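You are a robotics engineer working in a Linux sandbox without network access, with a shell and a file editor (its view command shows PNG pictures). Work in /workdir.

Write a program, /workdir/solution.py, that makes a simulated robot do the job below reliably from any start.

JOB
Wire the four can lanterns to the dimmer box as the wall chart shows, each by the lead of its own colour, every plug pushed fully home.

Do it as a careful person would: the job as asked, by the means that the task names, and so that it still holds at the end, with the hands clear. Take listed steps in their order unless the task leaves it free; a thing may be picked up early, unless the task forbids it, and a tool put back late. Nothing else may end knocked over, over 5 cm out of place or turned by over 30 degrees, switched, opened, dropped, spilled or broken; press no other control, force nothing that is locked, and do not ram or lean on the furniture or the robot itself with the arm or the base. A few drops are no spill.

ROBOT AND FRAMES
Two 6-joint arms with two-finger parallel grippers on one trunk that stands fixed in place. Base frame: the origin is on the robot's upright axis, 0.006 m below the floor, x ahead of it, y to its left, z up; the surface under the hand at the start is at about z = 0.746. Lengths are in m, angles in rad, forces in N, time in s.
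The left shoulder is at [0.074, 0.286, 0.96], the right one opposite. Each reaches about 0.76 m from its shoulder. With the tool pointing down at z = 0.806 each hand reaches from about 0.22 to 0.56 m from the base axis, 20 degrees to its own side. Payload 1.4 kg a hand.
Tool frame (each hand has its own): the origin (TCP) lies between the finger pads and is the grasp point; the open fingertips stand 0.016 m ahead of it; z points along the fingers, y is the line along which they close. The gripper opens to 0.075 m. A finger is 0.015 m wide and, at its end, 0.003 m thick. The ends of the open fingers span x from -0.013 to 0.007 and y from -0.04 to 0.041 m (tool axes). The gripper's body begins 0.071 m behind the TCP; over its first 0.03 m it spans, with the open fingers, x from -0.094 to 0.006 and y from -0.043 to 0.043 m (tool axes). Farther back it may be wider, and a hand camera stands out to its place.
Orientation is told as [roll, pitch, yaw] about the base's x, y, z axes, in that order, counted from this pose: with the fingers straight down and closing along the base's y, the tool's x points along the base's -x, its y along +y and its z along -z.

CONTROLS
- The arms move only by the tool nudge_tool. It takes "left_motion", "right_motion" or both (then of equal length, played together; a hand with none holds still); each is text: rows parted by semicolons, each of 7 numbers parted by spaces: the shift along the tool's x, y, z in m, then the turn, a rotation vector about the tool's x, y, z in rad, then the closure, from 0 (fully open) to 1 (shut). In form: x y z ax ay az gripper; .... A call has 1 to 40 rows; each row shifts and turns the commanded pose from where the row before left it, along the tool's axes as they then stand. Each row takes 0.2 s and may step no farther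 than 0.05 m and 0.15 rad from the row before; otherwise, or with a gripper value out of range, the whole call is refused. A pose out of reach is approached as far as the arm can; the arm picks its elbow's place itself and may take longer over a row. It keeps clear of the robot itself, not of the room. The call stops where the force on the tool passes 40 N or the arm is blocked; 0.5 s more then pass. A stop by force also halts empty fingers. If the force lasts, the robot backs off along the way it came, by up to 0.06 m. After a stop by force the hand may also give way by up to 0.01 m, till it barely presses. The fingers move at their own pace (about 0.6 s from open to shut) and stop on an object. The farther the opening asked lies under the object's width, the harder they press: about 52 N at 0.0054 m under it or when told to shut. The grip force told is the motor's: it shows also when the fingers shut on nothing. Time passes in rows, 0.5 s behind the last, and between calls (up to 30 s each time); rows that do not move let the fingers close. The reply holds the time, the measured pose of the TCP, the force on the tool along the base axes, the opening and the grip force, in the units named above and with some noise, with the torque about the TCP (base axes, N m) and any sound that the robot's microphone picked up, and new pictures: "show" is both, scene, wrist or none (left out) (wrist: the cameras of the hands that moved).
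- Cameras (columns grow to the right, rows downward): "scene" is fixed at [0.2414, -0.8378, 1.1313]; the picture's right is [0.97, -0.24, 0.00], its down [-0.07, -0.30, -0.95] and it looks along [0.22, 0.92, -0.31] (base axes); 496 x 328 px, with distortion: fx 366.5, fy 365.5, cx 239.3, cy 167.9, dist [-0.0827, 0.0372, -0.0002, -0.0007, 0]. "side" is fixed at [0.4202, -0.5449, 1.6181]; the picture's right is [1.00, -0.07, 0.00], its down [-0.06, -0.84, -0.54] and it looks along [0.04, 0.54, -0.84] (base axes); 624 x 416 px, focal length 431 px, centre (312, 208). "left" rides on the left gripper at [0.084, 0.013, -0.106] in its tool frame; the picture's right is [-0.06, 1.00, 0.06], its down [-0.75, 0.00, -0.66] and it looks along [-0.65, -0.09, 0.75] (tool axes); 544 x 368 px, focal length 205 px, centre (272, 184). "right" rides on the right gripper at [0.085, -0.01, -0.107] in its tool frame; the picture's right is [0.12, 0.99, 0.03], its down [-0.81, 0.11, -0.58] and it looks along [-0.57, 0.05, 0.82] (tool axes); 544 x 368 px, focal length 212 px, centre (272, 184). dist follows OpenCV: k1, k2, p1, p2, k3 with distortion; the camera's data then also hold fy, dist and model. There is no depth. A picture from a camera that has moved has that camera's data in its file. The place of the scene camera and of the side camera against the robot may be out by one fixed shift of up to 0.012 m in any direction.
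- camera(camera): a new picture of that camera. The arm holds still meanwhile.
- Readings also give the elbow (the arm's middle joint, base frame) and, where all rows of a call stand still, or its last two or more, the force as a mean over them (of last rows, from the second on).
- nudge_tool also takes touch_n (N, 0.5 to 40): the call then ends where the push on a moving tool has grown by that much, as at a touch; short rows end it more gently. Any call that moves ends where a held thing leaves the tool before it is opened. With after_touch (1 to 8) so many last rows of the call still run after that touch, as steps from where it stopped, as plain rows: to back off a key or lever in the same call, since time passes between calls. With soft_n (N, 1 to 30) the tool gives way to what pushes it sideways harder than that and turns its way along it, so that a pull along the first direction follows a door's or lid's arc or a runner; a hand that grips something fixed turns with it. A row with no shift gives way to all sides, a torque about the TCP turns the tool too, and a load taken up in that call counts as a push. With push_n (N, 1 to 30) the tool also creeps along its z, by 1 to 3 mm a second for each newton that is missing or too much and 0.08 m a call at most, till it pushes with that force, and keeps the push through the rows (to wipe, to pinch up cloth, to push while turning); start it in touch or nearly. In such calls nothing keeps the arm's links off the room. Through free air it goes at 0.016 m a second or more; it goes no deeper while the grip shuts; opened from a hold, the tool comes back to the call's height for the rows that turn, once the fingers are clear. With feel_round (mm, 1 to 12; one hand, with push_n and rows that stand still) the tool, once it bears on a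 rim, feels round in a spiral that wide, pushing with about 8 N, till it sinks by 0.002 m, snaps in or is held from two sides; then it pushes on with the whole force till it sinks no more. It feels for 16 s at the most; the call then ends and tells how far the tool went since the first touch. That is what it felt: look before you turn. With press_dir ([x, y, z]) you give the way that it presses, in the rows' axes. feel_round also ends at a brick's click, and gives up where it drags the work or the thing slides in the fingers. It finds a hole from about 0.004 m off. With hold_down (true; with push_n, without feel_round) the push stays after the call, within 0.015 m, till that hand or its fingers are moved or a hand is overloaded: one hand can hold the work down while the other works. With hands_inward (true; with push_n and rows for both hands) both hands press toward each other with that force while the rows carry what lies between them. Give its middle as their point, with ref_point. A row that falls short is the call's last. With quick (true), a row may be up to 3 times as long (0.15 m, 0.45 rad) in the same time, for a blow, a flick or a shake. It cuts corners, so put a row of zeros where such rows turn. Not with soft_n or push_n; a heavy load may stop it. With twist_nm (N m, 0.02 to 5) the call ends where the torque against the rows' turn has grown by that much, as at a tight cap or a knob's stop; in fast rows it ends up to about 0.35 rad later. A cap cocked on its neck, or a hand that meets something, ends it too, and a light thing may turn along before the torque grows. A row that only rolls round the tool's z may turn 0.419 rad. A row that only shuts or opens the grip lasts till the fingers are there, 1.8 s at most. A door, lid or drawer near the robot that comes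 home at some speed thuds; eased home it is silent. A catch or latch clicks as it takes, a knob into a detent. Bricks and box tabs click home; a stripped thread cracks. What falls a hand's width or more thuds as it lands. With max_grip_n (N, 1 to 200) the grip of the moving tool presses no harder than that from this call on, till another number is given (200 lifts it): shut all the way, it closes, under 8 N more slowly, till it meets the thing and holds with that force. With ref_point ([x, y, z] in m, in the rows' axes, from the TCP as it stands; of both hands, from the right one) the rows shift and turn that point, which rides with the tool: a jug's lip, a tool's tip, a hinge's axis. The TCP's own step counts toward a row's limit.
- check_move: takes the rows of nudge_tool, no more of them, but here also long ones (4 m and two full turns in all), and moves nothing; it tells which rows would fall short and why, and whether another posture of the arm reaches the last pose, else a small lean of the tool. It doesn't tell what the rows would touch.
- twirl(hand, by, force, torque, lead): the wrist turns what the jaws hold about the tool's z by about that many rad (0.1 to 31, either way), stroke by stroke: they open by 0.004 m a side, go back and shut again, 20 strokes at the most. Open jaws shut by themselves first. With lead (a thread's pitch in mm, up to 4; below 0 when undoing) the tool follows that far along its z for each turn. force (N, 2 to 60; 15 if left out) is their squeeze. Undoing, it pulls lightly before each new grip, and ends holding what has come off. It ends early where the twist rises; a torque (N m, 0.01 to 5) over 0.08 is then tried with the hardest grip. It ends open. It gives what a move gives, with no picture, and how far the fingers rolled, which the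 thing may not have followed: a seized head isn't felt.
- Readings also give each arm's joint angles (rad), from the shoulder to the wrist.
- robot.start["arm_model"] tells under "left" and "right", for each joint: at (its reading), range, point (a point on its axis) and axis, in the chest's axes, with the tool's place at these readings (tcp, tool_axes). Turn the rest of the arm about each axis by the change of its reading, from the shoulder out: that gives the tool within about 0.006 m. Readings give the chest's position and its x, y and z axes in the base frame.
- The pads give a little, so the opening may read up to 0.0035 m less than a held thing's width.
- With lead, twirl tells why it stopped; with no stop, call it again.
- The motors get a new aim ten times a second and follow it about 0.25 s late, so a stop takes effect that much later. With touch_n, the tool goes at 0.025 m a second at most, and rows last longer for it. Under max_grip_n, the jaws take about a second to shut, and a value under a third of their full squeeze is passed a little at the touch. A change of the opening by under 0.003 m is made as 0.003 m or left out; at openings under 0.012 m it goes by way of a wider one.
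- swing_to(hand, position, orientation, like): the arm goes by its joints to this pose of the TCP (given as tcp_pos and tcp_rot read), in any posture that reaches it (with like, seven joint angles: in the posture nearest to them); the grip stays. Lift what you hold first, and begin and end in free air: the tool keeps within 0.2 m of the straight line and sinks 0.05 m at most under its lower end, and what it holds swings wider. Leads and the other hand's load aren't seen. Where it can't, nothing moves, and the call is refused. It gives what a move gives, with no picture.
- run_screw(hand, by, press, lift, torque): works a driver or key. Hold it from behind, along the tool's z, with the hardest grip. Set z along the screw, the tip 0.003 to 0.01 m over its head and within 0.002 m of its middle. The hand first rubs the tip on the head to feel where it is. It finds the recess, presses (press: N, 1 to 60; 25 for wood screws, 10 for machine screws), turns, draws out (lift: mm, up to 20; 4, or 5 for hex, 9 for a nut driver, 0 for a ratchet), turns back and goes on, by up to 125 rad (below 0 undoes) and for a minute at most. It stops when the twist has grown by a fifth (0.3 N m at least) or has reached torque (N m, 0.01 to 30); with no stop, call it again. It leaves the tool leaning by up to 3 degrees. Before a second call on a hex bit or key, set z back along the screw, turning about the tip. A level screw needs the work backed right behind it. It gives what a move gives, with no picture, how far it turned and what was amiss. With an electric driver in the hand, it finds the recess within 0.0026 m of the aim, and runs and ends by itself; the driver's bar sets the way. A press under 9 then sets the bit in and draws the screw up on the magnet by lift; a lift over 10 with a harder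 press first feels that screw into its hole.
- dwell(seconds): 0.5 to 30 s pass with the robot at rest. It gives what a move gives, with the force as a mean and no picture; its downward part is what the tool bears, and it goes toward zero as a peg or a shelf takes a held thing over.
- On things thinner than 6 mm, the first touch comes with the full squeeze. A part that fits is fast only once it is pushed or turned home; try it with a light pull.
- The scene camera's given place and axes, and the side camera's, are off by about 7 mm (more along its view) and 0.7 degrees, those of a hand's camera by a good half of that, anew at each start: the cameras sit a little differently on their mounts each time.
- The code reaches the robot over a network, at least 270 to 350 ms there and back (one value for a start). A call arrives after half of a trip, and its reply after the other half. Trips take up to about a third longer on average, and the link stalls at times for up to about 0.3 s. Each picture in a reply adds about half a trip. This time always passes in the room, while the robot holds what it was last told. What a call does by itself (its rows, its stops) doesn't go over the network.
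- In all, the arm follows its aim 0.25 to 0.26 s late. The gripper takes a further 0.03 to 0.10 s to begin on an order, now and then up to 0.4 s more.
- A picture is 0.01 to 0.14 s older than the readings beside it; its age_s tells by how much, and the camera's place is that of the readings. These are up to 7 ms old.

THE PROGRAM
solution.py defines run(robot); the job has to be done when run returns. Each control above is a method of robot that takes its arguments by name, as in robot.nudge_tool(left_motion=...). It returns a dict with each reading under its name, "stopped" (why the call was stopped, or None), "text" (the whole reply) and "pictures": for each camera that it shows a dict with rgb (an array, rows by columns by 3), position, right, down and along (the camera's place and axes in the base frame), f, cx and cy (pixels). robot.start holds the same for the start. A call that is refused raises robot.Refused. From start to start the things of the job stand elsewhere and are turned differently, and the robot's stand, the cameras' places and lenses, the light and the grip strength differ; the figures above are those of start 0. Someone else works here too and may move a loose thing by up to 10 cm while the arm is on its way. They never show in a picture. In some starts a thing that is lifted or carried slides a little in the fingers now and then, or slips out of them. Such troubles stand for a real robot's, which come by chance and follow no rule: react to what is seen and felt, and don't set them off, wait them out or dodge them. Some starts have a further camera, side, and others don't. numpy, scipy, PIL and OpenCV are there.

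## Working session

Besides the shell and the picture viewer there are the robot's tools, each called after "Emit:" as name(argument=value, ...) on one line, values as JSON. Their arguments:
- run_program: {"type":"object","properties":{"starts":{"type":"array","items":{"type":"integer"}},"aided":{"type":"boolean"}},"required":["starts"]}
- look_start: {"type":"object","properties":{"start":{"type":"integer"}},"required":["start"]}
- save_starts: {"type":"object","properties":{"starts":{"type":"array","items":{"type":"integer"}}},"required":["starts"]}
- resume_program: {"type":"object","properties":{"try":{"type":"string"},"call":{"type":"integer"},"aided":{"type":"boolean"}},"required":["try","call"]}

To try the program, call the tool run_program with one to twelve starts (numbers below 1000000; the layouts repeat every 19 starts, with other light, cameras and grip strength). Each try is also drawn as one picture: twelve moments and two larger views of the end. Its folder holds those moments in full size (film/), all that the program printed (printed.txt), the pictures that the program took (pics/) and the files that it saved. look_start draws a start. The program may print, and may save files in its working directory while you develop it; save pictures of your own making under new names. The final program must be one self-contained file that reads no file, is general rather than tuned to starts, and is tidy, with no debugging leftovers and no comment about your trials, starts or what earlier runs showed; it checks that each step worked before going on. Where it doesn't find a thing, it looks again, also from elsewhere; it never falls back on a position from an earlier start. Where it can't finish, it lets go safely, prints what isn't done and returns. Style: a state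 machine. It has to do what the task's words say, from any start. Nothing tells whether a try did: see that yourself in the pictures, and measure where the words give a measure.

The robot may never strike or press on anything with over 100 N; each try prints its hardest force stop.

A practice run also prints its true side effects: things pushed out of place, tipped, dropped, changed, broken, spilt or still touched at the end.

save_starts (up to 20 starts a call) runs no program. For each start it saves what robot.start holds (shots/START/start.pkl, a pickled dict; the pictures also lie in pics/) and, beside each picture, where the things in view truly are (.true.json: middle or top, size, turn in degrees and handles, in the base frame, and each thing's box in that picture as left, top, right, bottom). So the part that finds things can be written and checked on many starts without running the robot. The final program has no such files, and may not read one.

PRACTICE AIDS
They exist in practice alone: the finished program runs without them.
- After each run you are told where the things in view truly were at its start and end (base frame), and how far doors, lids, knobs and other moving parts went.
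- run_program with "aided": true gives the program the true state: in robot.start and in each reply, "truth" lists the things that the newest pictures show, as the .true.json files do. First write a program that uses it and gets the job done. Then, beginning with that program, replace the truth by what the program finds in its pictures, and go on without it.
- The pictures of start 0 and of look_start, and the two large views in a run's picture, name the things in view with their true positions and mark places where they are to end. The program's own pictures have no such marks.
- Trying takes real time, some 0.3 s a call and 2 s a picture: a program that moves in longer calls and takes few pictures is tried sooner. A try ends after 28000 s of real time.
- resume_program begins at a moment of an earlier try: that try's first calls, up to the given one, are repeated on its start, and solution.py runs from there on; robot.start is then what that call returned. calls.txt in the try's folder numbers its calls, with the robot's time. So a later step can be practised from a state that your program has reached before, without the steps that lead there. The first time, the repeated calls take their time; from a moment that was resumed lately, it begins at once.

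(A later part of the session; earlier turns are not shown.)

```bash
cd /workdir && cat src/p5_arm.py
```

```text
# ---------------------------------------------------------------- the arms

STIFFNESS = np.array([80, 80, 80, 13, 10, 10.0])  # N m a rad
SAG = np.array([0, 2, 3.6, 1.8, 0, 0]) / 1000  # by how much each joint sinks under its aim
FRICTION = np.array([5.5, 1, 1, 9, 11.3, 10.5]) / 1000  # by how much each joint trails its aim
REACH_FRICTION = np.array([0, 58, 50, 83, 0, 0]) / 1000  # and how much more for each m that it holds the hand out
LEVERS = np.array([0.5, 0.4, 0.4, 0.25, 0.25, 0.25])  # about how far the hand moves for a rad of each joint
WIDEST = 0.075


def between(start, goal, stride):
    """Evenly spaced joint angles from after the start up to the goal."""
    return np.linspace(start, goal, 2 + int(length((goal - start) * LEVERS) / stride))[1:]


def yielding(hand, q, force, point=(0, 0, 0)):
    """By how much the aim must lie beyond the joints for a point in the tool's axes to press with a force."""
    slopes = jacobian(hand, q, apply(forward(hand, q), point))[..., :3]
    return np.einsum("...jk,...k->...j", slopes, force) / STIFFNESS


class Arm:
    """Drives one arm by its true joint angles, allowing for its soft joints and their friction."""

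    def __init__(self, robot, hand, scene):
        self.robot, self.hand, self.scene = robot, hand, scene
        self.closure, self.squeeze, self.weight, self.snapped = 0.0, 200, 0.0, False
        self.take(robot.start)
        self.command = self.readings

    def take(self, reply):
        pose = shift(reply[f"{self.hand}_tcp_pos"])
        pose[:3, :3] = Rotation.from_euler("xyz", reply[f"{self.hand}_tcp_rot"]).as_matrix()
        self.readings = inverse(self.hand, pose @ FINGERS_DOWN)
        if np.isnan(self.readings).any():
            self.readings = np.delete(reply[f"{self.hand}_joint angles"], 2)
        self.opening = reply[f"{self.hand}_width"]
        self.force = np.array(reply[f"{self.hand}_wrist_force"])
        self.snapped |= "snap" in str(reply.get("heard"))

    @property
    def q(self):
        return self.readings + self.scene.offsets[self.hand]

    @property
    def aim(self):
        return self.command + self.scene.offsets[self.hand]

    @property
    def tool(self):
        return forward(self.hand, self.q)

    def reset_aim(self):
        """Gives the arm an absolute aim, so that the rows after it start from a known pose."""
        pose = forward(self.hand, self.readings)
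        angles = Rotation.from_matrix((pose @ FINGERS_DOWN)[:3, :3]).as_euler("xyz")
        try:
            reply = self.robot.swing_to(hand=self.hand, position=place_of(pose).tolist(), orientation=angles.tolist())
        except self.robot.Refused:
            return
        self.command = self.readings
        self.take(reply)

    def drive(self, aims):
        """Leads the aim through these joint angles, a row for each, and lets the arm come to rest."""
        path = [self.command]
        for command in np.asarray(aims) - self.scene.offsets[self.hand]:
            step = np.linalg.inv(forward(self.hand, path[-1])) @ forward(self.hand, command)
            rows = 1 + int(max(length(place_of(step)) / 0.046, length(rotation_of(step)) / 0.14))
            path.extend(np.linspace(path[-1], command, rows + 1)[1:])
        poses = forward(self.hand, np.array(path + path[-1:]))
        rows = [" ".join(f"{value:.6f}" for value in (*place_of(step), *rotation_of(step), self.closure))
                for step in np.linalg.inv(poses[:-1]) @ poses[1:]]
        self.command = path[-1]
        for first in range(0, len(rows), 40):
            motion = {f"{self.hand}_motion": ";".join(rows[first:first + 40])}
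            reply = self.robot.nudge_tool(**motion, show="none", max_grip_n=self.squeeze)
            self.take(reply)
            if reply["stopped"] or "out of reach" in reply["text"]:
                self.command = self.readings
                raise Setback(f"the {self.hand} arm stopped: {reply['stopped'] or 'it could not go that far'}")

    def ease_into(self, aims):
        self.drive([*between(self.aim, aims[0], 0.012), *aims[1:]])

    def load(self, q):
        """By how much the aim must lie beyond the joints to hold up the arm and what it carries."""
        return yielding(self.hand, q, self.weight * Z) - SAG

    def friction(self, q):
        tool, pivots, _ = chain(self.hand, q)
        reach = length((apply(tool, (-0.044, 0, -0.12)) - pivots)[:, :2])
        return FRICTION + REACH_FRICTION * reach + 0.15 * abs(yielding(self.hand, q, self.weight * Z))

    def bear(self, weight):
        """Takes up this weight where the hand is, and lets off any other push."""
        self.weight = weight
        self.ease_into([self.q + self.load(self.q)])

    def follow(self, waypoints, stride):
        """Moves through the waypoints, slowing at the end."""
        path = np.vstack([self.q] + [between(a, b, stride) for a, b in itertools.pairwise([self.q, *waypoints])])
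        if length((path[-1] - path[-2]) * LEVERS) > 0.008:
            path = np.vstack([path[:-1], path[-1] + np.outer((0.3, 0), path[-2] - path[-1])])
        aims, ways = [], ((self.aim - self.q - self.load(self.q)) / self.friction(self.q)).clip(-1, 1)
        for before, q in itertools.pairwise(path):
            ways = np.where(abs(q - before) > 0.002 / len(path), np.sign(q - before), ways)
            aims.append(q + self.load(q) + ways * self.friction(q))
        self.drive(aims)

    def solve(self, pose):
        q = inverse(self.hand, pose)
        if slack_of(q - self.scene.offsets[self.hand]).min() < 0.01:
            raise Setback(f"the {self.hand} arm does not reach that far")
        return q

    def move(self, *poses, stride=0.015):
        self.follow(self.solve(np.array(poses)), stride)

    def press(self, poses, point, forces):
        """Goes through the poses, a row for each, while a point in the tool's axes presses with these forces."""
        q = self.solve(poses)
        ways = (np.diff(q, axis=0, prepend=q[:1]) * len(q) / 0.02).clip(-1, 1)
        self.ease_into(q - SAG + yielding(self.hand, q, forces, point) + 0.75 * ways * self.friction(q[0]))

    def set_fingers(self, opening, squeeze=200):
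        self.closure, self.squeeze = 1 - opening / WIDEST, squeeze
        self.drive([self.aim])
```

```bash
cd /workdir && cat src/p6_planner.py
```

```text
# ---------------------------------------------------------------- free ways for the arms


class Router:
    """Finds ways for the arms that touch nothing."""

    def __init__(self, scene):
        self.scene = scene

    def slack(self, hand, q):
        return slack_of(q - self.scene.offsets[hand])

    def room(self, hand, q, opening, things, load=None, floor=-1.0):
        """How far the arm and its load keep from the things, a floor, the trunk and the other arm's rest."""
        room = 2 * (self.slack(hand, q) - 0.035)
        reached = room > 0
        if reached.any():
            q = q[reached]
            *hulls, forearm = arm_hulls(hand, q, opening, self.scene.mounts[hand])
            tool, read = forward(hand, q), forward(hand, q - self.scene.offsets[hand])
            points = np.concatenate(hulls + ([] if load is None else [apply(tool, load)]), 1)
            x, y, z = np.moveaxis(apply(read @ np.linalg.inv(tool), points), -1, 0)
            gaps = [2 * corner_distance(x - 0.158, z - 1.0), SIDE[hand] * y + 0.29,
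                    points[..., 2] - self.scene.table - floor]
            points = np.concatenate([points, forearm], 1)
            low, high = points.min((0, 1)) - 0.14, points.max((0, 1)) + 0.14
            gaps += [one.distance(points) for one in things if ((low < one.place) & (one.place < high))[:2].all()]
            room[reached] = np.min([room[reached], *(gap.min(1) for gap in gaps)], 0)
        return room

    def ways_out(self, hand, q, room, wanted):
        """Joint angles in free air that a short, straight move reaches."""
        pose = forward(hand, q)
        backs = [0 * X] + [far * way for far in (0.04, 0.1, 0.17) for way in (unit(np.cross(Z, pose[:3, 1])), -X)]
        shifts = [back + up * Z for back in backs for up in (0, 0.025, 0.06, 0.11, 0.16, 0.22)]
        ends = inverse(hand, shift(shifts + [-0.04 * Z, 0.04 * X, 0.04 * X + 0.06 * Z]) @ pose)
        least = min(room(q[None], floor=-0.02)[0] - 0.001, wanted - 0.008)
        return [end for end in ends[room(ends) > wanted] if room(between(q, end, 0.01), floor=-0.02).min() > least]

    def route(self, hand, start, goal, opening, things, load=None, floor=0.025, tether=None):
        """Waypoints to the goal: out of the start, across, and in. A load stays low and near its tether."""
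        def room(q, floor=floor):
            return self.room(hand, q, opening, things, load, floor)

        def cost(waypoints):
            path = np.array([start, *waypoints, goal])
            places = place_of(forward(hand, path))
            strain = 0 if tether is None else (length(places - tether) - 0.4).clip(0).sum()
            return (length(np.diff(path, axis=0) * LEVERS).sum() + 20 * strain
                    + (load is not None) * 3 * places[:, 2].max())

        places = np.array(list(itertools.product((0.32, 0.42), np.arange(-0.3, 0.31, 0.15), (0.08, 0.24))))
        headings = np.arctan2(places[:, 1] - 0.3 * SIDE[hand], places[:, 0])
        vias, rooms = inverse(hand, tool_pose(places + self.scene.table * Z, headings, 0.7)), {}
        for wanted in (0.016, 0.008, 0.002):
            outs, ins = (self.ways_out(hand, q, room, wanted) for q in (start, goal))
            routes = [*itertools.product(outs, ins), *itertools.product(outs[::3], vias[room(vias) > wanted], ins[::3])]
            for waypoints in sorted(routes, key=cost):
                for a, b in itertools.pairwise(waypoints):
                    leg = a.tobytes() + b.tobytes()
                    if leg not in rooms:
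                        rooms[leg] = room(between(a, b, 0.015)).min()
                    if rooms[leg] < wanted - 0.002:
                        break
                else:
                    return [*waypoints, goal]
        raise Setback(f"there is no free way for the {hand} arm")


# ---------------------------------------------------------------- planning

PLUG_LEANS = np.array([0.78, 0.7, 0.86])  # leans at which the gripper clears the cans and its camera the table
ROLLS = np.array([0, 0.25, -0.25, 0.5, -0.5, 0.75, -0.75])
APPROACH = ((-0.03, 0.048), (-0.016, 0.02), (-0.005, 0.007))  # the pin's tip ahead of and above the socket's mouth
TWIST = 0.15
HOVER = 0.055  # how high the hand stays over what it takes or lays
RELEASE = 0.022  # the opening at which it lets a plug go
LIFT = 0.035  # how high it lifts a lantern
CAN_APPROACH = shift(-0.075 * Z)
LEAD_SPAN = 0.355  # how far a lead reaches between its bends behind the two plugs


@dataclass
class Errand:
    """Taking a thing with a grip, the tool's pose in the thing's axes, and bringing it to a goal or a socket."""
    hand: str
    thing: Thing
    grip: np.ndarray
    opening: float
    cost: float
    goal: np.ndarray = None
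    socket: Socket = None
    roll: float = 0.0


def cheapest(errands):
    return min((one for one in errands if one and np.isfinite(one.cost)), key=lambda one: one.cost, default=None)


def dearer(errand, by, **changes):
    return errand and replace(errand, cost=errand.cost + by, **changes)


def crowding(room, wanted):
    """A cost that grows as the room shrinks below what is wanted."""
    return np.clip(1 - room / wanted, 0, None) ** 2


def raised(heights, poses):
    return shift(np.outer(heights, Z))[:, None] @ poses


def plug_grip(lean, heading=0.0):
    return tool_pose(-0.003 * X, heading, lean) @ shift(-0.012 * Z)


def plug_before(mouth, scale, ahead, above=0.0, roll=0.0):
    """The pose of a plug whose tip is so far ahead of and above a socket's mouth."""
    lift, advance = np.multiply.outer(above, Z), np.multiply.outer(ahead - Plug.TIP * scale, X)
    return shift(lift) @ mouth @ turn("x", roll) @ shift(advance)


class Planner(Router):
    """Chooses what to do next."""

    ANY_GRIPS = plug_grip(np.array([0.5, 0.2, 0.78, -0.1, -0.35])[:, None], np.array([0, np.pi])).reshape(-1, 4, 4)

    def __init__(self, scene):
        super().__init__(scene)
        self.failures, self.lanes, self.hindrances = Counter(), {}, {}

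    def next_errand(self):
        scene = self.scene
        errand = self.rearranging() or cheapest(map(self.pressing, scene.shallow))
        if errand:
            return errand
        errands = [errand for plug in scene.plugs for errand in self.pluggings(plug)]
        for ways, extra in ((map(self.staging, scene.plugs), 1.2), (map(self.dragging, scene.loose_ends()), 2.2)):
            if not any(errand and errand.cost < extra + 0.3 for errand in errands):
                errands += [dearer(errand, extra) for errand in ways]
        begun = {socket.colour for socket in scene.seated}
        return cheapest(dearer(one, 2 * scene.span(one.thing.colour) - 0.4 * (one.thing.colour in begun))
                        for one in errands if one)

    # -- plugs

    def tangle(self, colour, poses, opening):
        """How much of other leads lies where the fingers close."""
        swept = apply(poses, [(x, y, 0) for x in np.arange(-0.012, 0.0121, 0.002)
                              for y in np.arange(-opening / 2 - 0.003, opening / 2 + 0.004, 0.002)])
        others = sum(grid for other, grid in self.scene.leads.items() if other != colour)
        return np.sort(self.scene.plan.read(others, swept), -1)[..., -8:].mean(-1)

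    def grasps(self, thing, grips):
        """The ways in which a hand can take a plug or a lead from the table with one of these grips."""
        found = []
        for hand, opening in itertools.product(HANDS, (0.032, 0.021)):
            q = inverse(hand, raised((0, 0.025, HOVER), thing.pose @ grips))
            room = self.room(hand, q, opening, self.scene.obstacles(thing)).min(0)
            cost = (crowding(room, 0.008) + crowding(self.slack(hand, q).min(0), 0.2) * 0.3 + 0.1 * (opening < 0.03)
                    + 3 * self.tangle(thing.colour, thing.pose, opening) + self.failures[thing.whereabouts, hand])
            found += [Errand(hand, thing, grips[i], opening, cost[i] + 0.03 * i) for i in np.flatnonzero(room > 0.002)]
        return found

    def entering(self, mouth, hand, grip):
        """For each roll, the joint angles with which this grip brings a plug home, and how awkward they are."""
        stops = [(*stop, 0) for stop in APPROACH] + [(-0.002, 0.03, 0), (Plug.PIN, 0, TWIST), (Plug.PIN, 0, -TWIST)]
        q = inverse(hand, np.array([plug_before(mouth, self.scene.scale, ahead, above, ROLLS + twist) @ grip
                                    for ahead, above, twist in stops]))
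        pushing = q[-2:] + yielding(hand, q[-2:], 16 * (mouth[:3, 0] - Z), apply(np.linalg.inv(grip), Plug.TIP * X))
        cost = 0.5 * crowding(self.slack(hand, q).min(0), 0.4) + 0.6 * ROLLS ** 2
        return q, np.where(self.slack(hand, pushing).min(0) > 0.03, cost, np.inf)

    def entry(self, socket, hand, grip):
        """The cost of bringing a plug home with this grip, and the best roll for it."""
        q, cost = self.entering(self.scene.socket_pose(socket), hand, grip)
        room = self.room(hand, q, RELEASE, self.scene.obstacles(socket), floor=0).min(0)
        cost = np.where(room > 0.003, cost + crowding(room, 0.012), np.inf)
        return cost.min() + self.failures[socket, hand], ROLLS[cost.argmin()]

    def pluggings(self, plug):
        """The errands that take this plug straight to one of its sockets, rather not across its other end."""
        scene, errands = self.scene, []
        grasps = self.grasps(plug, plug_grip(PLUG_LEANS))
        for socket in (socket for socket in scene.pending if socket.colour == plug.colour):
            mouth, other = (place_of(scene.socket_pose(socket._replace(on_box=end)))
                            for end in (socket.on_box, not socket.on_box))
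            crossed = any((one.place - plug.place) @ (other - mouth) < 0
                          for one in scene.plugs if one.colour == plug.colour)
            for errand in grasps:
                cost, roll = self.entry(socket, errand.hand, errand.grip)
                cost += length(plug.place - mouth) + 1.5 * crossed
                errands.append(dearer(errand, cost, socket=socket, roll=roll))
        return errands

    def pressing(self, socket):
        """The errand that takes a plug that sits short of home, to push it on."""
        errands = []
        for hand, grip in itertools.product(HANDS, plug_grip(PLUG_LEANS)):
            cost, roll = self.entry(socket, hand, grip)
            plug = self.scene.plug_in(socket)
            plug.pose = plug.pose @ turn("x", roll) @ shift(-self.scene.shallow[socket] * X)
            errands.append(Errand(hand, plug, grip, RELEASE, cost, socket=socket, roll=roll))
        return cheapest(one for one in errands if self.failures[socket, one.hand] < 1.5)

    def table_poses(self, headings):
        places = itertools.product(np.arange(0.26, 0.5, 0.04), np.arange(-0.36, 0.37, 0.04), [self.scene.table])
        return level(np.array(list(places))[:, None] + Plug.REST * Z, headings).reshape(-1, 4, 4)

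    def berths(self, plug):
        """Poses on the table from which a hand can take this plug to one of its sockets, and their costs."""
        scene, grip, others = self.scene, plug_grip(PLUG_LEANS[0]), self.scene.obstacles(plug)
        goals = self.table_poses(np.radians(np.arange(-90, 91, 22.5)))
        outward = place_of(goals) - scene.other_end(plug)
        costs = (length(place_of(goals) - plug.place) + 0.1 * abs(wrap(heading_of(goals) - plug.heading))
                 + 10 * (length(outward) - 0.36).clip(0) + 0.2 * (1 - (unit(outward) * goals[:, :3, 0]).sum(1))
                 + 3 * self.tangle(plug.colour, goals, 0.06))
        onward = np.inf
        for hand in HANDS:
            entry = min([3] + [self.entry(one, hand, grip)[0] for one in scene.pending if one.colour == plug.colour])
            q = inverse(hand, goals @ grip)
            room = self.room(hand, q, 0.032, others)
            cost = entry + crowding(room, 0.05) + crowding(self.slack(hand, q), 0.6)
            onward = np.minimum(onward, np.where(room > 0.008, cost, np.inf))
        return goals, costs + onward

    def carrying(self, grasps, goals, costs):
        """The cheapest errand that takes a thing by one of these grasps to one of these goals."""
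        best = np.argsort(costs)[:np.isfinite(costs).sum()][:300]
        errands = []
        for errand in grasps if len(best) else ():
            q = inverse(errand.hand, raised((0, HOVER), goals[best] @ errand.grip))
            free = best[self.room(errand.hand, q, 0.032, self.scene.obstacles(errand.thing)).min(0) > 0.012]
            errands += [dearer(errand, costs[i], goal=goals[i], socket=None) for i in free[:1]]
        return cheapest(errands)

    def staging(self, plug):
        """The errand that lays a plug where a hand can take it for one of its sockets."""
        grasps = self.grasps(plug, self.ANY_GRIPS)
        return self.carrying(grasps, *self.berths(plug)) if grasps else None

    def dragging(self, end):
        """The errand that takes a lead near a loose end and draws that end into the open."""
        scene, goals = self.scene, self.table_poses(np.radians(np.arange(-180, 180, 45)))
        for piece in scene.lead_pieces(end):
            grasps = [one for one in self.grasps(piece, self.ANY_GRIPS[[0, 1, 2, 3, 6, 7]]) if one.cost < 1.2]
            trail, pull = length(piece.place - end.place), place_of(goals) - end.place
            lands = place_of(goals) - trail * unit(pull)
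            costs = (2 * trail + 2 * length(lands[:, :2] - (0.35, 0)) + 5 * abs(length(pull) - trail - 0.1)
                     + crowding(np.min([one.distance(lands) for one in scene.standing], 0), 0.1)
                     + 0.3 * abs(wrap(heading_of(goals) - piece.heading)) + self.tangle(end.colour, shift(lands), 0.04)
                     + 20 * (length(place_of(goals) - scene.other_end(end)) + trail - 0.4).clip(0))
            errand = self.carrying(grasps, goals, np.where(length(pull) > trail + 0.05, costs / 2, np.inf))
            if errand:
                return errand
        return None

    # -- lanterns

    def lane(self, mouth):
        """For each hand and roll, the points that the arm takes up before a socket, and how awkward that is."""
        if mouth.tobytes() not in self.lanes:
            points, costs = [], []
            for hand in HANDS:
                q, cost = self.entering(mouth, hand, plug_grip(PLUG_LEANS[0]))
                q = q[[0, -2, -1]].swapaxes(0, 1)
                hulls = arm_hulls(hand, np.nan_to_num(q), RELEASE, self.scene.mounts[hand])
                points.append(np.concatenate(hulls, 2).reshape(len(ROLLS), -1, 3))
                costs.append(np.where(self.room(hand, q, RELEASE, []).min(1) > 0.02, cost, np.inf))
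            usable = np.isfinite(np.concatenate(costs))
            self.lanes[mouth.tobytes()] = np.float32(np.concatenate(points)[usable]), np.concatenate(costs)[usable]
        return self.lanes[mouth.tobytes()]

    def blockage(self, mouth, things):
        points, costs = self.lane(mouth)
        for thing in things:
            key = mouth.tobytes() + thing.pose.tobytes()
            if key not in self.hindrances:
                room = thing.distance(points).min(1) if length(thing.place - place_of(mouth)) < 0.3 else 1.0
                self.hindrances[key] = np.where(room > 0.006, 2 * crowding(room, 0.02), 2.5 - 10 * room)
            costs = costs + self.hindrances[key]
        return costs.min(initial=6)

    def trouble(self, scene):
        """How badly the things stand: sockets that no hand gets at, leads that are too short or pinned down."""
        blocked = sum(self.blockage(scene.socket_pose(socket), set(scene.standing) - {scene.holder(socket)})
                      for socket in scene.pending if socket.on_box or socket.colour in scene.lanterns)
        short = sum(60 * max(0, scene.span(colour) - LEAD_SPAN * scene.scale) for colour in scene.lanterns)
        return blocked + short + 2.5 * sum(bool(lantern.pinned) for lantern in scene.lanterns.values())

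    def stands(self, lantern):
        """Free poses for a lantern within the part of the table that is in use, and their costs, cheapest first."""
        scene = self.scene
        steps = np.array([0, 0.015, 0.03, 0.045, 0.07, 0.1, 0.13, 0.165, 0.2, 0.24])
        moves = np.array(list(itertools.product(*[np.union1d(steps, -steps)] * 2, np.arange(-4, 5) * 0.42)))
        far, turned = length(moves[:, :2]), abs(moves[:, 2])
        poses = level(lantern.place * (1, 1, 0) + moves * (1, 1, 0) + scene.table * Z, lantern.heading + moves[:, 2])
        feet = apply(poses, lantern.footprint())
        used = np.vstack([apply(one.pose, one.footprint()) for one in scene.obstacles()])[:, :2]
        free = ((feet[..., :2] > used.min(0) - 0.02) & (feet[..., :2] < used.max(0) + (0.005, 0.02))).all((1, 2))
        for other in scene.obstacles(lantern):
            free &= other.distance(feet).min(1) > 0.018
        under = apply(poses, [(x, y, 0) for x, y in itertools.product(np.arange(-0.052, 0.053, 0.004), repeat=2)])
        free &= scene.plan.read(sum(scene.leads.values()), under).sum(1) < 1
        costs = 0.8 + 4 * far + 0.3 * turned + 0.4 * ((far > 0.046) | (turned > 0.45)) + self.failures[lantern.colour]
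        return sorted(zip(costs[free], poses[free]), key=lambda one: one[0])

    def lifting(self, lantern, goal):
        """The errand that takes a lantern round its can, just under the rim, and sets it on a goal."""
        grips = tool_pose((Lantern.HEIGHT * lantern.scale - 0.025) * Z, np.radians(np.arange(-180, 180, 15))[:, None],
                          np.array([0.8, 0.55, 1.0, 1.15])).reshape(-1, 4, 4)
        poses = np.array([pose for end in (lantern.pose, goal)
                          for pose in (end @ grips @ CAN_APPROACH, *raised((0, LIFT), end @ grips))])
        errands = []
        for hand in HANDS:
            q = inverse(hand, poses)
            room = self.room(hand, q, WIDEST, self.scene.obstacles(lantern)).min(0)
            slack = self.slack(hand, np.vstack([q, q + yielding(hand, q, Lantern.WEIGHT * Z)])).min(0)
            cost = np.where((room > 0.008) & (slack > 0.05), crowding(room, 0.03) + crowding(slack, 0.6), np.inf)
            cost += 0.3 * abs(np.arccos(-grips[:, 2, 2]) - 0.8)
            errands.append(Errand(hand, lantern, grips[cost.argmin()], WIDEST, 0.4 * cost.min(), goal))
        return cheapest(errands)

    def rearranging(self):
        """The errand that sets a lantern aside, if that takes more trouble away than it makes."""
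        scene, best = self.scene, None
        self.lanes, self.hindrances = {}, {}
        least = self.trouble(scene)
        for colour, lantern in scene.lanterns.items():
            rest = self.trouble(scene.with_lantern(colour, None))
            for cost, pose in self.stands(lantern) if rest + 0.8 < least else ():
                if rest + cost > least:
                    break
                cost += self.trouble(scene.with_lantern(colour, pose))
                errand = dearer(self.lifting(lantern, pose), cost) if cost < least else None
                if errand and errand.cost < least:
                    best, least = errand, errand.cost
        return best
```

```bash
cd /workdir && cat src/p7_machine.py; cat dev/log.py dev/build.py dev/ed.py
```

```text
# ---------------------------------------------------------------- the state machine

# Where the right hand looks from (place, heading, lean); the left hand mirrors them.
REST = ((0.31, -0.41, 1.01), 0.15, 0.1)
OVERVIEWS = (((0.28, -0.17, 0.98), 0, 0), REST)
MORE_VIEWS = (((0.45, -0.36, 1.04), 0, 0.3), ((0.45, -0.14, 1.04), 0.1, 0.35), ((0.42, -0.16, 1.0), 0, 0.85))
LOW_VIEWS = (((0.35, -0.13, 0.9), 0.1, 0.6), ((0.33, -0.45, 0.92), 0.5, 0.45))
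CHART_VIEWS = (((0.45, -0.1, 1.11), 0.1, 1.3), ((0.47, -0.25, 1.15), 0.2, 1.25), ((0.48, 0, 1.16), 0.2, 1.3))

PUSHES = ((7, 2), (10, 4), (13, 6), (16, 9), (19, 12), (22, 15), (25, 18))  # forward and downward


class State(Enum):
    SURVEY = auto()
    READ_CHART = auto()
    LOOK = auto()
    CHOOSE = auto()
    PICK = auto()
    LAY = auto()
    LINE_UP = auto()
    PUSH_HOME = auto()
    LET_GO = auto()
    RECOVER = auto()
    FINISH = auto()


class Wiring:
    """The job. Each state is the method of its name, which checks its step and gives the next state."""

    def __init__(self, robot):
        self.robot, self.scene = robot, Scene(table=0.741)
        self.planner = Planner(self.scene)
        self.arms = {hand: Arm(robot, hand, self.scene) for hand in HANDS}
        self.errand = self.held = self.mouth = None
        self.setbacks = self.errands = 0

    def run(self):
        state = State.SURVEY
        while state:
            try:
                state = getattr(self, state.name.lower())()
            except Setback as setback:
                print(f"{state.name}: {setback}")
                self.setbacks += 1
                state = State.RECOVER

    # -- moving and looking

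    @property
    def arm(self):
        return self.arms[self.errand.hand]

    def view(self, arm):
        other = next(one for one in self.arms.values() if one is not arm)
        hulls = arm_hulls(other.hand, other.q, other.opening, self.scene.mounts[other.hand])
        picture = self.robot.camera(camera=arm.hand)["pictures"][arm.hand]
        return self.scene.set_camera(View(picture, arm.hand, arm.readings, arm.opening, hulls))

    def travel(self, arm, pose, opening=None):
        """Brings the hand to a pose by a free way, setting the empty fingers as it arrives."""
        holding = self.held is not None and arm is self.arm
        load = apply(self.held, [Plug.TIP * X, -Plug.TAIL * X]) if holding else None
        things = self.planner.obstacles(self.errand.thing if holding else None)
        arm.follow(self.planner.route(arm.hand, arm.q, arm.solve(pose), arm.opening, things, load), 0.025 if holding else 0.04)

    def viewpoint(self, hand, spot):
        (x, y, z), heading, lean = spot
        return tool_pose((x, -SIDE[hand] * y, z), -SIDE[hand] * heading, lean)

    def tour(self, spots):
        """Each hand in turn takes a picture from each spot and goes back to rest."""
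        views = []
        for arm in sorted(self.arms.values(), key=lambda one: SIDE[one.hand] * place_of(one.tool)[1]):
            for spot in spots:
                self.travel(arm, self.viewpoint(arm.hand, spot))
                views.append(self.view(arm))
            self.rest(arm)
        return views

    def rest(self, arm):
        pose = self.viewpoint(arm.hand, REST)
        if length(place_of(pose - arm.tool)) > 0.03:
            self.travel(arm, pose)

    # -- the states

    def survey(self):
        scene = self.scene
        for hand, arm in self.arms.items():
            first = View(self.robot.start["pictures"][hand], hand, arm.readings, arm.opening, [])
            scene.mounts[hand] = first.mount
            arm.reset_aim()
            self.rest(arm)
            second = View(self.robot.camera(camera=hand)["pictures"][hand], hand, arm.readings, arm.opening, [])
            scene.mounts[hand] = true_mount([first, second])
            arm.set_fingers(0)
        views = self.tour(MORE_VIEWS + LOW_VIEWS[:1] + OVERVIEWS + LOW_VIEWS[1:])
        if not scene.survey(views):
            raise Setback("the lanterns and the box were not all found")
        return State.READ_CHART

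    def read_chart(self):
        votes = np.zeros((4, 4))
        for spot in CHART_VIEWS:
            votes += sum(chart_votes(view, self.scene.table) for view in self.tour([spot]))
            (second, _), (first, order) = sorted((votes[range(4), order].sum(), order)
                                                 for order in itertools.permutations(range(4)))[-2:]
            print(votes.round(2).tolist())
            if first > second + 0.3:
                self.scene.chart = {colour: place + 1 for colour, place in zip(COLOURS, order)}
                print("The chart shows", self.scene.chart)
                return State.CHOOSE
        raise Setback("the chart could not be read")

    def look(self):
        scene, views = self.scene, []
        for spots in (OVERVIEWS, MORE_VIEWS):
            views += self.tour(spots)
            moved = scene.update(views)
            scene.spot_plugs(views)
            if not moved and len(scene.plugs) == len(scene.pending):
                break
        scene.refine(views, scene.standing + scene.plugs, (0.005, 0.003))
        for arm in self.arms.values():
            arm.reset_aim()
        return State.CHOOSE

    def choose(self):
        self.errand = self.planner.next_errand()
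        self.errands += 1
        if not self.errand or self.errands > 30:
            return State.FINISH
        return State.PICK

    def pick(self):
        scene, arm, errand, plug = self.scene, self.arm, self.errand, self.errand.thing
        arm.set_fingers(errand.opening)
        self.planner.failures[plug.colour, arm.hand] += 0.5
        self.travel(arm, shift(HOVER * Z) @ plug.pose @ errand.grip)
        view, plug.known = self.view(arm), plug.pose
        if scene.update([view]):
            raise Setback("something has been moved")
        seen, sought = agreement(scene.refine([view], [*scene.standing, plug], (0.008, 0.004, 0.002)), plug)
        if seen < max(6, 0.4 * sought):
            raise Setback(f"the {plug.colour} plug is not where it was")
        lying = arm.tool @ np.linalg.inv(view.tool) @ plug.pose
        lying = level(place_of(lying), heading_of(lying))
        arm.move(shift(0.016 * Z) @ lying @ errand.grip, 0.02)
        arm.move(shift(-0.004 * Z) @ lying @ errand.grip, 0.01, free=False)
        arm.set_fingers(0)
        off = errand.grip @ np.linalg.inv(arm.tool) @ lying
        self.held = np.linalg.inv(errand.grip) @ shift(place_of(off) * X) @ turn("y", rotation_of(off)[1])
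        arm.move(shift(HOVER * Z) @ lying @ errand.grip, 0.02)
        self.check_hold(self.view(arm))
        self.planner.failures[plug.colour, arm.hand] -= 0.5
        return State.LINE_UP if errand.socket else State.LAY

    def check_hold(self, view):
        held = self.scene.held_plug(view, self.errand.thing.colour, self.held)
        if held is None or not 0.008 < self.arm.opening < 0.014:
            raise Setback(f"the {self.errand.thing.colour} plug is not held well")
        self.held = held

    def lay(self):
        arm, pose = self.arm, self.errand.goal @ self.errand.grip
        self.travel(arm, shift(HOVER * Z) @ pose)
        arm.move(shift(-0.003 * Z) @ pose, free=False)
        return State.LET_GO

    def plug_at(self, ahead, above=0.0, twist=0.0):
        """The tool's pose that brings the held plug's tip so far ahead of and above the socket's mouth."""
        return plug_before(self.mouth, self.scene.scale, ahead, above, self.errand.roll + twist) @ np.linalg.inv(self.held)

    @property
    def tip(self):
        return apply(self.held, Plug.TIP * self.scene.scale * X)

    def depth(self):
        return apply(np.linalg.inv(self.mouth) @ self.arm.tool, self.tip)[0]

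    def line_up(self):
        scene, arm, socket = self.scene, self.arm, self.errand.socket
        self.planner.failures[socket, arm.hand] += 0.4
        self.mouth = scene.socket_pose(socket)
        self.travel(arm, self.plug_at(*APPROACH[0]))
        off = np.zeros(3)
        for stops in (APPROACH[1:2], APPROACH[2:], ()):
            view = self.view(arm)
            if scene.update([view]):
                raise Setback("something has been moved")
            self.check_hold(view)
            off = scene.socket_seen(view, socket, off)
            self.mouth = arm.tool @ np.linalg.inv(view.tool) @ shift(off) @ scene.socket_pose(socket)
            print("    mouth", off * 1000, place_of(self.mouth) * 1000, np.degrees(heading_of(self.mouth)).round(1), "tip", apply(np.linalg.inv(self.mouth) @ arm.tool, self.tip) * 1000)
            for stop in stops:
                arm.move(self.plug_at(*stop))
        arm.trim(self.tip, place_of(self.mouth), self.mouth[:3, 1:3].T)
        return State.PUSH_HOME

    def push_home(self):
        arm = self.arm
        print("    tip", apply(np.linalg.inv(self.mouth) @ arm.tool, self.tip) * 1000)
        arm.snapped = False
        arm.move(self.plug_at(0.008), 0.008, free=False)
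        print("    tip", apply(np.linalg.inv(self.mouth) @ arm.tool, self.tip) * 1000)
        touch = depth = self.depth()
        for onward, downward in PUSHES:
            force = onward * self.mouth[:3, 0] - downward * Z
            twists = TWIST * np.array([0, 1, 1, -1, -1, 1, 1, -1, -1, 0.5, 0])
            q = arm.solve(self.plug_at(depth + 0.002, 0, twists))
            aims = q + yielding(arm.hand, q, force, self.tip)
            was_home = arm.snapped
            arm.drive([*between(arm.aim + self.scene.offsets[arm.hand], aims[0], 0.015), *aims[1:]])
            gain, depth = self.depth() - depth, self.depth()
            print(f"   push {onward} touch {touch*1000:.1f} in {(depth-touch)*1000:.1f} tip {apply(np.linalg.inv(self.mouth) @ arm.tool, self.tip) * 1000} snap {arm.snapped} F {(arm.force @ self.mouth[:3,:3]).round(1)}")
            if was_home or depth - touch > 0.012:
                break
        q = arm.q
        arm.drive(between(arm.aim + self.scene.offsets[arm.hand], q, 0.015))
        if arm.snapped:
            self.scene.seated.add(self.errand.socket)
            return State.LET_GO
        arm.move(self.plug_at(-0.025))
        raise Setback("the plug did not go home")

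    def let_go(self):
        arm = self.arm
        arm.set_fingers(RELEASE)
        self.held = None
        arm.move(shift(0.02 * Z) @ arm.tool @ shift(-0.015 * Z))
        return State.LOOK

    def recover(self):
        if self.setbacks > 2:
            return State.FINISH
        if self.held is not None:
            if self.arm.opening > 0.002:
                self.errand.goal = self.errand.thing.pose
                return State.LAY
            self.held = None
        return State.LOOK

    def finish(self):
        print("pending", self.scene.pending)


def run(robot):
    Wiring(robot).run()
# ---- dev logging tail
import os,sys,time,pickle,traceback,copy
os.environ['OMP_NUM_THREADS']='1'; cv2.setNumThreads(1)
np.set_printoptions(precision=1,suppress=True,linewidth=200)
class Spy:
    def __init__(s,r): s.r=r; s.start=r.start; s.Refused=r.Refused; s.n=0; s.t=0; s.truth=r.start.get('truth')
    def __getattr__(s,name):
        def call(**k):
            s.n+=1; r=getattr(s.r,name)(**k); s.t=r.get('time_s',s.t)
            if name=='camera': s.truth=r.get('truth')
            for l in r['text'].split('\n'):
                if l.startswith(('heard','stop')) or 'out of reach' in l: print('   !',s.n,l[:250])
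            return r
        return call
MOVES=[]
def hook(cls,name,after=None,before=None):
    f=getattr(cls,name)
    def g(self,*a,**k):
        b=before(self,*a,**k) if before else None
        r=f(self,*a,**k)
        if after: after(self,r,b,*a,**k)
        return r
    setattr(cls,name,g)
def desc(t): return f'{t.colour} {type(t).__name__} {t.place[:2]*1000} {np.degrees(t.heading):.0f}'
def snapshot(W):
    S=copy.copy(W.scene); S.plan=None; S.leads={c:cv2.imencode('.png',np.uint8(g.clip(0,1)*255))[1] for c,g in S.leads.items()}
    D={k:v for k,v in W.__dict__.items() if k not in('robot','scene','planner','arms','views')}
    D.update(scene=S,planner={k:v for k,v in W.planner.__dict__.items() if k!='scene'},arms={h:{k:v for k,v in a.__dict__.items() if k not in('robot','scene')} for h,a in W.arms.items()})
    return D
def state_in(name):
    def before(W):
        print(f'[{W.robot.n}] t{W.robot.t:.0f} r{time.time()-T0:.0f} {name}')
        if name in('choose','look','finish','line_up'): pickle.dump(snapshot(W),open(f'snap_{W.robot.n}.pkl','wb'))
    return before
def chosen(W,r,b):
    e=W.errand
    if e: print('   ',e.hand,desc(e.thing),'->',tuple(e.socket) if e.socket else (place_of(e.goal)[:2]*1000,round(np.degrees(heading_of(e.goal)))),f'cost {e.cost:.2f} lean {np.arccos(-e.grip[2,2]):.2f} hd {np.degrees(np.arctan2(-e.grip[0,1],e.grip[1,1])):.0f} roll {e.roll} open {e.opening}')
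def install():
    import types
    m=types.ModuleType('sol'); m.__dict__.update(globals()); sys.modules['sol']=m
    for v in list(globals().values()):
        if isinstance(v,type) and v.__module__==__name__: v.__module__='sol'
    for st in State: hook(Wiring,st.name.lower(),before=state_in(st.name.lower()))
    hook(Wiring,'choose',after=chosen)
    hook(Arm,'drive',before=lambda a,*_,**k:(a.readings,a.aim),after=lambda a,r,b,aims,**k:MOVES.append((a.hand,a.robot.n,b[0],b[1],a.readings,a.aim,len(aims),a.force)))
    def held(W,r,b,view):
        D=W.errand.grip@W.held; print(f'    held [{W.robot.n}]',place_of(D)*1000,np.degrees(rotation_of(D)),'w',W.arm.opening)
    hook(Wiring,'check_hold',after=held)
    def upd(S,r,b,views):
        o=[f'{t.colour} {(t.place-place_of(p))*1000} {np.degrees(wrap(t.heading-heading_of(p))):.0f}' for t,p in zip(S.standing,b) if length(t.place-place_of(p))>.004 or abs(wrap(t.heading-heading_of(p)))>.05]
        if o or r: print('    update',o,[t.colour for t in r])
    hook(Scene,'update',before=lambda S,v:[t.pose for t in S.standing],after=upd)
def restore(W,f):
    D=pickle.load(open(f,'rb')); S=D.pop('scene'); S.plan=Plan(0.001); S.leads={c:cv2.imdecode(g,0).astype(np.float32)/255 for c,g in S.leads.items()}
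    W.scene.__dict__.update(S.__dict__); W.planner.__dict__.update(D.pop('planner'))
    for h,a in D.pop('arms').items(): W.arms[h].__dict__.update(a)
    W.__dict__.update(D); W.robot.n=int(f.split('_')[-1][:-4])
def body(W): W.run()
def run(robot):
    global T0; T0=time.time(); install()
    o=sys.stdout; sys.stdout=open('out.txt','w',buffering=1)
    try: W=Wiring(Spy(robot)); body(W)
    except Exception: traceback.print_exc(file=sys.stdout)
    finally: pickle.dump(MOVES,open('moves.pkl','wb')); sys.stdout=o
    print('seated',len(W.scene.seated),'errands',W.errands,'setbacks',W.setbacks)
"""concatenate src/p*.py -> dev/sol.py (importable); with an argument also -> solution.py (+ that dev tail file)"""
import glob,sys
s='\n\n'.join(open(f).read() for f in sorted(glob.glob('/workdir/src/p*.py')))
open('/workdir/dev/sol.py','w').write(s)
if len(sys.argv)>1:
    open('/workdir/solution.py','w').write(s+''.join('\n\n'+open('/workdir/dev/'+a).read() for a in sys.argv[1:] if a!='final'))
print(s.count('\n'),'lines')
"""ed(file, old, new): exact single replacement in a source part"""
import glob
def ed(f,old,new,n=1):
    p=glob.glob('/workdir/src/'+f+'*')[0] if f[0]=='p' else '/workdir/dev/'+f
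    s=open(p).read(); assert s.count(old)>=1 and (n==0 or s.count(old)==n),(f,s.count(old),old[:60]); open(p,'w').write(s.replace(old,new))
def between(f,a,b,new):
    """replace from the start of a up to (not including) b; b=None: to the end"""
    p=glob.glob('/workdir/src/'+f+'*')[0] if f[0]=='p' else '/workdir/dev/'+f
    s=open(p).read(); assert s.count(a)==1,(f,s.count(a),a); i=s.index(a); j=s.index(b,i+1) if b else len(s); open(p,'w').write(s[:i]+new+s[j:])
```

```bash
cd /workdir && cat src/p2_vision.py
```

```text
# ---------------------------------------------------------------- pictures

# Each colour's direction in the plane of log chroma (degrees), its spread and its least strength.
HUES = {"red": (35, 22, 0.38), "yellow": (88, 20, 0.42), "green": (150, 32, 0.2), "blue": (-113, 30, 0.27)}
PALE = 0.2  # the least strength of any colour in glaring light

# The strokes of the digits in hundredths of their height, from their middle.
STROKES = {
    1: [[(-25, 26), (5, 43), (5, -43)], [(-26, -43), (33, -43)]],
    2: [[(-26, 24), (-19, 38), (1, 43), (20, 38), (26, 21), (18, 4), (-16, -22), (-26, -43), (29, -43)]],
    3: [[(-25, 26), (-18, 39), (1, 43), (18, 38), (25, 23), (18, 8), (-5, 1), (20, -4), (28, -22),
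         (20, -39), (1, -44), (-19, -39), (-27, -26)]],
    4: [[(16, -44), (16, 43), (10, 43), (-32, -21), (34, -21)]],
}


def digit_print(number, across, up, serifs=True):
    """The brightness, 0 to 1, of a printed digit of height 1 at the given places."""
    spots = np.stack([across, up], -1)
    gap = np.full(across.shape, 9.0)
    for stroke in STROKES[number][:1 + serifs]:
        for a, b in itertools.pairwise(np.array(stroke) / 100):
            part = np.clip((spots - a) @ (b - a) / ((b - a) @ (b - a)), 0, 1)
            gap = np.minimum(gap, length((spots - a - part[..., None] * (b - a)) * (0.85, 1.1)))
    return np.clip((gap - 0.065) / 0.04, 0, 1)


def disc(radius, across, up):
    return np.clip((radius - np.hypot(across, up)) / 0.0006 + 0.5, 0, 1)


def sample(image, pixels):
    """The image between its pixels; zero outside it."""
    grid = np.nan_to_num(pixels, nan=-9).astype(np.float32).reshape(-1, *pixels.shape[-2:])
    values = cv2.remap(image.astype(np.float32, copy=False), grid, None, cv2.INTER_LINEAR)
    return values.reshape(pixels.shape[:-1] + image.shape[2:])


def widen(mask, by):
    shape = cv2.getStructuringElement(cv2.MORPH_ELLIPSE, (2 * by + 1, 2 * by + 1))
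    return cv2.dilate(mask.astype(np.uint8), shape) > 0


@dataclass
class Mark:
    """A print on a flat face of a thing: its middle, its axes, half its size and its brightness."""
    middle: np.ndarray
    across: np.ndarray
    up: np.ndarray
    half: float
    shade: object


class View:
    """A hand camera's picture, with the joint readings at which it was taken."""

    def __init__(self, picture, hand, joints, opening, other_arm):
        self.hand, self.joints, self.opening, self.other_arm = hand, joints, opening, other_arm
        self.focal = picture["f"]
        self.centre = np.array([picture["cx"], picture["cy"]]) - 0.5
        self.pose = shift(picture["position"])
        self.pose[:3, :3] = np.transpose([picture["right"], picture["down"], picture["along"]])
        self.tool = forward(hand, joints)
        self.mount = np.linalg.inv(self.tool) @ self.pose
        self.play = np.zeros(6)

        image = cv2.GaussianBlur(picture["rgb"].astype(np.float32), (0, 0), 0.6)
        some = image.reshape(-1, 3)[::7]
        plain = some[(some.min(1) > np.maximum(90, 0.55 * some.max(1))) & (some.max(1) < 250)]
        self.image = image / np.median(unit(plain) * 3 ** 0.5, 0) if len(plain) > 200 else image
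        self.grey = self.image.mean(2)
        r, g, b = np.moveaxis(np.log(self.image + 12), 2, 0)
        self.chroma = (r - g) / 2 ** 0.5 + 1j * (r + g - 2 * b) / 6 ** 0.5
        hue, strength = np.angle(self.chroma, deg=True), abs(self.chroma)
        self.masks = {colour: (abs(hue - middle) < spread)
                      & (strength > np.interp(self.grey, (15, 35, 110, 190), (1, least, least, PALE)))
                      for colour, (middle, spread, least) in HUES.items()}
        self.coloured = np.any(list(self.masks.values()), 0)

    @property
    def eye(self):
        return place_of(self.pose)

    def tinge(self, colour):
        return (self.chroma * np.exp(-1j * np.radians(HUES[colour][0]))).real

    def depth(self, points):
        return (points - self.eye) @ self.pose[:3, 2]

    def project(self, points):
        seen = (points - self.eye) @ self.pose[:3, :3]
        depth = np.where(seen[..., 2:] > 0.01, seen[..., 2:], np.nan)
        return self.centre + self.focal * seen[..., :2] / depth

    def rays(self, pixels):
        flat = (np.asarray(pixels) - self.centre) / self.focal
        return flat @ self.pose[:3, :2].T + self.pose[:3, 2]

    def meet(self, pixels, height):
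        """Where the pixels' rays come down to a height."""
        rays = self.rays(pixels)
        return self.eye + rays * (height - self.eye[2]) / np.minimum(rays[..., 2:], -1e-3)

    def inside(self, pixels, border=4):
        return ((pixels > border) & (pixels < np.subtract(self.grey.shape[::-1], border + 1))).all(-1)

    def cover(self, hulls):
        """The pixels that the given convex bodies cover."""
        mask = np.zeros(self.grey.shape, np.uint8)
        for points in hulls:
            pixels = self.project(points)
            pixels = pixels[np.isfinite(pixels[:, 0])]
            if len(pixels) > 2:
                cv2.fillConvexPoly(mask, cv2.convexHull(np.round(pixels).astype(np.int32)), 1)
        return mask > 0

    def robot_mask(self):
        """The pixels that the camera's own gripper or the other arm covers."""
        own = self.cover(apply(self.tool, hull) for hull in gripper_hulls(self.opening))
        return widen(own, 3) | widen(self.cover(self.other_arm), 4)

    def blobs(self, mask, height, radius):
        """Place, pixel and area of the mask's parts that, if at this height, are thicker than the radius."""
        mask = cv2.morphologyEx(mask.astype(np.uint8), cv2.MORPH_CLOSE, np.ones((3, 3), np.uint8))
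        mask = ndimage.binary_fill_holes(mask) & widen(mask, 2)
        pixels = np.moveaxis(np.indices(mask.shape)[::-1], 0, -1)
        size = np.clip(self.depth(self.meet(pixels, height)), 0.05, 1) / self.focal
        core = (ndimage.distance_transform_edt(mask) - 0.4) * size > radius
        if not core.any():
            return []
        labels, count = ndimage.label(mask & ((ndimage.distance_transform_edt(~core) - 1) * size < radius * 1.3))
        found = []
        for label in range(1, count + 1):
            part = pixels[labels == label]
            place = self.meet(part.mean(0), height)
            if self.inside(part, 0).all():
                found.append((place, part.mean(0), len(part) * (self.depth(place) / self.focal) ** 2
                              * self.depth(place) / length(place - self.eye)))
        return found

    def edge_normals(self, points, outward):
        sight = unit(points - self.eye)
        return unit(np.cross(sight, np.cross(outward, sight)) @ self.pose[:3, :2])

    def find_dark_edges(self, start, normal, reach):
        """Where a dark face ends near each pixel, along its normal: which were found, and their pixels."""
        steps = np.arange(-reach - 1, reach + 1.1, 0.25)
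        lines = start[:, None] + normal[:, None] * steps[:, None]
        light = np.mean([sample(self.grey, lines + normal[:, None, ::-1] * (by, -by)) for by in (-1.5, 0, 1.5)], 0)
        rise, steps = light[:, 8:] - light[:, :-8], steps[4:-4]
        peaks = rise == ndimage.maximum_filter(rise, (1, 3), mode="constant", cval=255)
        score = peaks * rise / (light[:, 8:] + 30) * (1 - 0.5 * (steps / reach) ** 2)
        return score.max(1) > 0.09, start + normal * steps[score.argmax(1), None]

    def find_colour_edges(self, colour, start, normal, reach):
        """Where a colour ends near each pixel, along its normal: which were found, and their pixels."""
        mask = cv2.morphologyEx(self.masks[colour].astype(np.uint8), cv2.MORPH_CLOSE, np.ones((3, 3)))
        steps = np.arange(-reach, reach + 0.1, 0.25)
        within = sample(mask, start[:, None] + normal[:, None] * steps[:, None]) > 0.5
        away = np.where(within[:, :-1] & ~within[:, 1:], abs(steps[:-1]), np.inf)
        pixels = start + normal * steps[away.argmin(1), None]
        profile = sample(self.image, pixels[:, None] + normal[:, None] * np.linspace(-2.5, 2.5, 21)[:, None])
        inner, outer = profile[:, :3].mean(1), profile[:, -3:].mean(1)
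        share = np.einsum("ijk,ik->ij", profile - outer[:, None], inner - outer)
        share = np.clip(share / (length(inner - outer)[:, None] ** 2 + 1), 0, 1)
        pixels += normal * (share.mean(1, keepdims=True) - 0.5) * 5.25
        return np.isfinite(away.min(1)), pixels

    def find_mark(self, mark, frame, reach, hidden):
        """The pixel of a mark's middle, looked for this far round where it should be, and how like it is."""
        middle = apply(frame, mark.middle)
        across, up = frame[:3, :3] @ mark.across, frame[:3, :3] @ mark.up
        if unit(self.eye - middle) @ np.cross(across, up) < 0.3 or not self.inside(self.project(middle), 8):
            return None, 0.0
        cell = 0.0005
        half, extra = int(mark.half / cell), int(reach / cell) + 1
        u, v = np.meshgrid(*[np.arange(-half - extra, half + extra + 1) * cell] * 2)
        pixels = self.project(middle + u[..., None] * across + v[..., None] * up)
        inner = np.s_[extra:-extra, extra:-extra]
        blur = [0.8 / np.nanmean(length(np.diff(pixels, axis=axis))) for axis in (0, 1)]
        shade = ndimage.gaussian_filter(mark.shade(u[inner], v[inner]), blur).astype(np.float32)
        valid = (sample(~hidden, pixels) > 0.99).astype(np.float32)
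        patch, flat = sample(self.grey, pixels) / 255 * valid, np.ones_like(shade)
        n, a, b, aa, bb, ab = (cv2.matchTemplate(image, kernel, cv2.TM_CCORR) for image, kernel in (
            (valid, flat), (patch, flat), (valid, shade), (patch ** 2, flat), (valid, shade ** 2), (patch, shade)))
        spread = (n * bb - b * b).clip(0)
        likeness = (n * ab - a * b) / np.sqrt((n * aa - a * a + (0.012 * n) ** 2).clip(0) * spread + 1)
        likeness *= spread > 0.3 * shade.var() * shade.size ** 2
        row, column = np.unravel_index(likeness.argmax(), likeness.shape)
        if min(row, column) == 0 or max(row, column) == 2 * extra:
            return None, 0.0
        fine = [(a - c) / (2 * (a - 2 * b + c) - 1e-9)
                for a, b, c in (likeness[row, column - 1:column + 2], likeness[row - 1:row + 2, column])]
        offset = (np.add((column, row), fine) - extra) * cell
        return self.project(middle + offset[0] * across + offset[1] * up), float(likeness[row, column])


def true_mount(views):
    """The camera's pose on its hand, set right by where it sees the tips of the open fingers."""
    view = views[0]
    grey = np.max([np.where(other.coloured, 255, other.grey) for other in views], 0)
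    tips = np.array([(0.004, side * (view.opening / 2 + 0.0015), 0.0137) for side in (-1, 1)])
    window = np.moveaxis(np.mgrid[-24:24:0.25, -24:24:0.25], 0, -1)
    seen = []
    for tip in tips:
        guess, root = view.project(apply(view.tool, [tip, tip * (1, 1.1, -1)]))
        patch, onward = sample(grey, guess + window), window @ unit(guess - root)
        labels, _ = ndimage.label(patch < (np.percentile(patch, 3) + np.median(patch)) / 2)
        finger = labels == np.bincount(labels[labels > 0], minlength=1).argmax()
        seen.append(guess + window[finger & (onward > onward[finger].max() - 0.02 * view.focal)].mean(0))
    rays = unit(view.rays(seen) @ view.tool[:3, :3])
    across = np.eye(3) - rays[:, :, None] * rays[:, None]
    error = np.linalg.solve(across.sum(0), np.einsum("ijk,ik->j", across, tips)) - place_of(view.mount)
    return shift(error if length(error) < 0.015 else 0 * error) @ view.mount


def chart_votes(view, table):
    """For each colour's lead on the wall chart, how like each digit the large figure in its row is."""
    up, across = np.mgrid[table + 0.55:table + 0.05:-0.001, 0.5:-0.5:-0.001]
    pixels = view.project(np.stack([np.full(up.shape, 0.76), across, up], -1))
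    grey = sample(view.grey, pixels)
    clear = sample(~view.robot_mask(), pixels) > 0.99
    ink = (grey < 0.62 * ndimage.grey_closing(grey, 21)) & (sample(view.coloured, pixels) < 0.5)
    _, labels, boxes, _ = cv2.connectedComponentsWithStats((ink | ~clear).astype(np.uint8))
    middles, heights = boxes[:, :2] + (boxes[:, 2:4] - 1) / 2, boxes[:, 3]
    u, v = np.meshgrid(np.linspace(-0.4, 0.4, 17), np.linspace(-0.5, 0.5, 21))
    prints = [ndimage.gaussian_filter(np.float32(1 - digit_print(number, u * 1.2, -v, serifs=False)), 1)
              for number in STROKES]
    votes = np.zeros((len(COLOURS), len(STROKES)))
    for row, colour in zip(votes, COLOURS):
        icons = widen(sample(view.masks[colour], pixels) > 0.3, 6).astype(np.uint8)
        _, parts, sizes, _ = cv2.connectedComponentsWithStats(icons)
        for part in np.flatnonzero((sizes[:, 2] > 2.2 * sizes[:, 3]) & (abs(sizes[:, 2] - 100) < 45)):
            left, span = sizes[part, 0], sizes[part, 2]
            aside = middles[:, 1] - np.polyval(np.polyfit(*np.nonzero(parts == part)[::-1], 1), middles[:, 0])
            for label in np.flatnonzero((abs(aside) < 0.45 * heights) & (abs(heights / span - 0.55) < 0.17)
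                                        & (abs((middles[:, 0] - left) / span - 2.3) < 0.7)):
                figure = sample(labels == label, middles[label] + np.dstack([u, v]) * heights[label])
                row += [max(0, cv2.matchTemplate(ndimage.gaussian_filter(figure, 1), one, cv2.TM_CCOEFF_NORMED)[0, 0] - 0.5)
                        for one in prints]
    return votes
```

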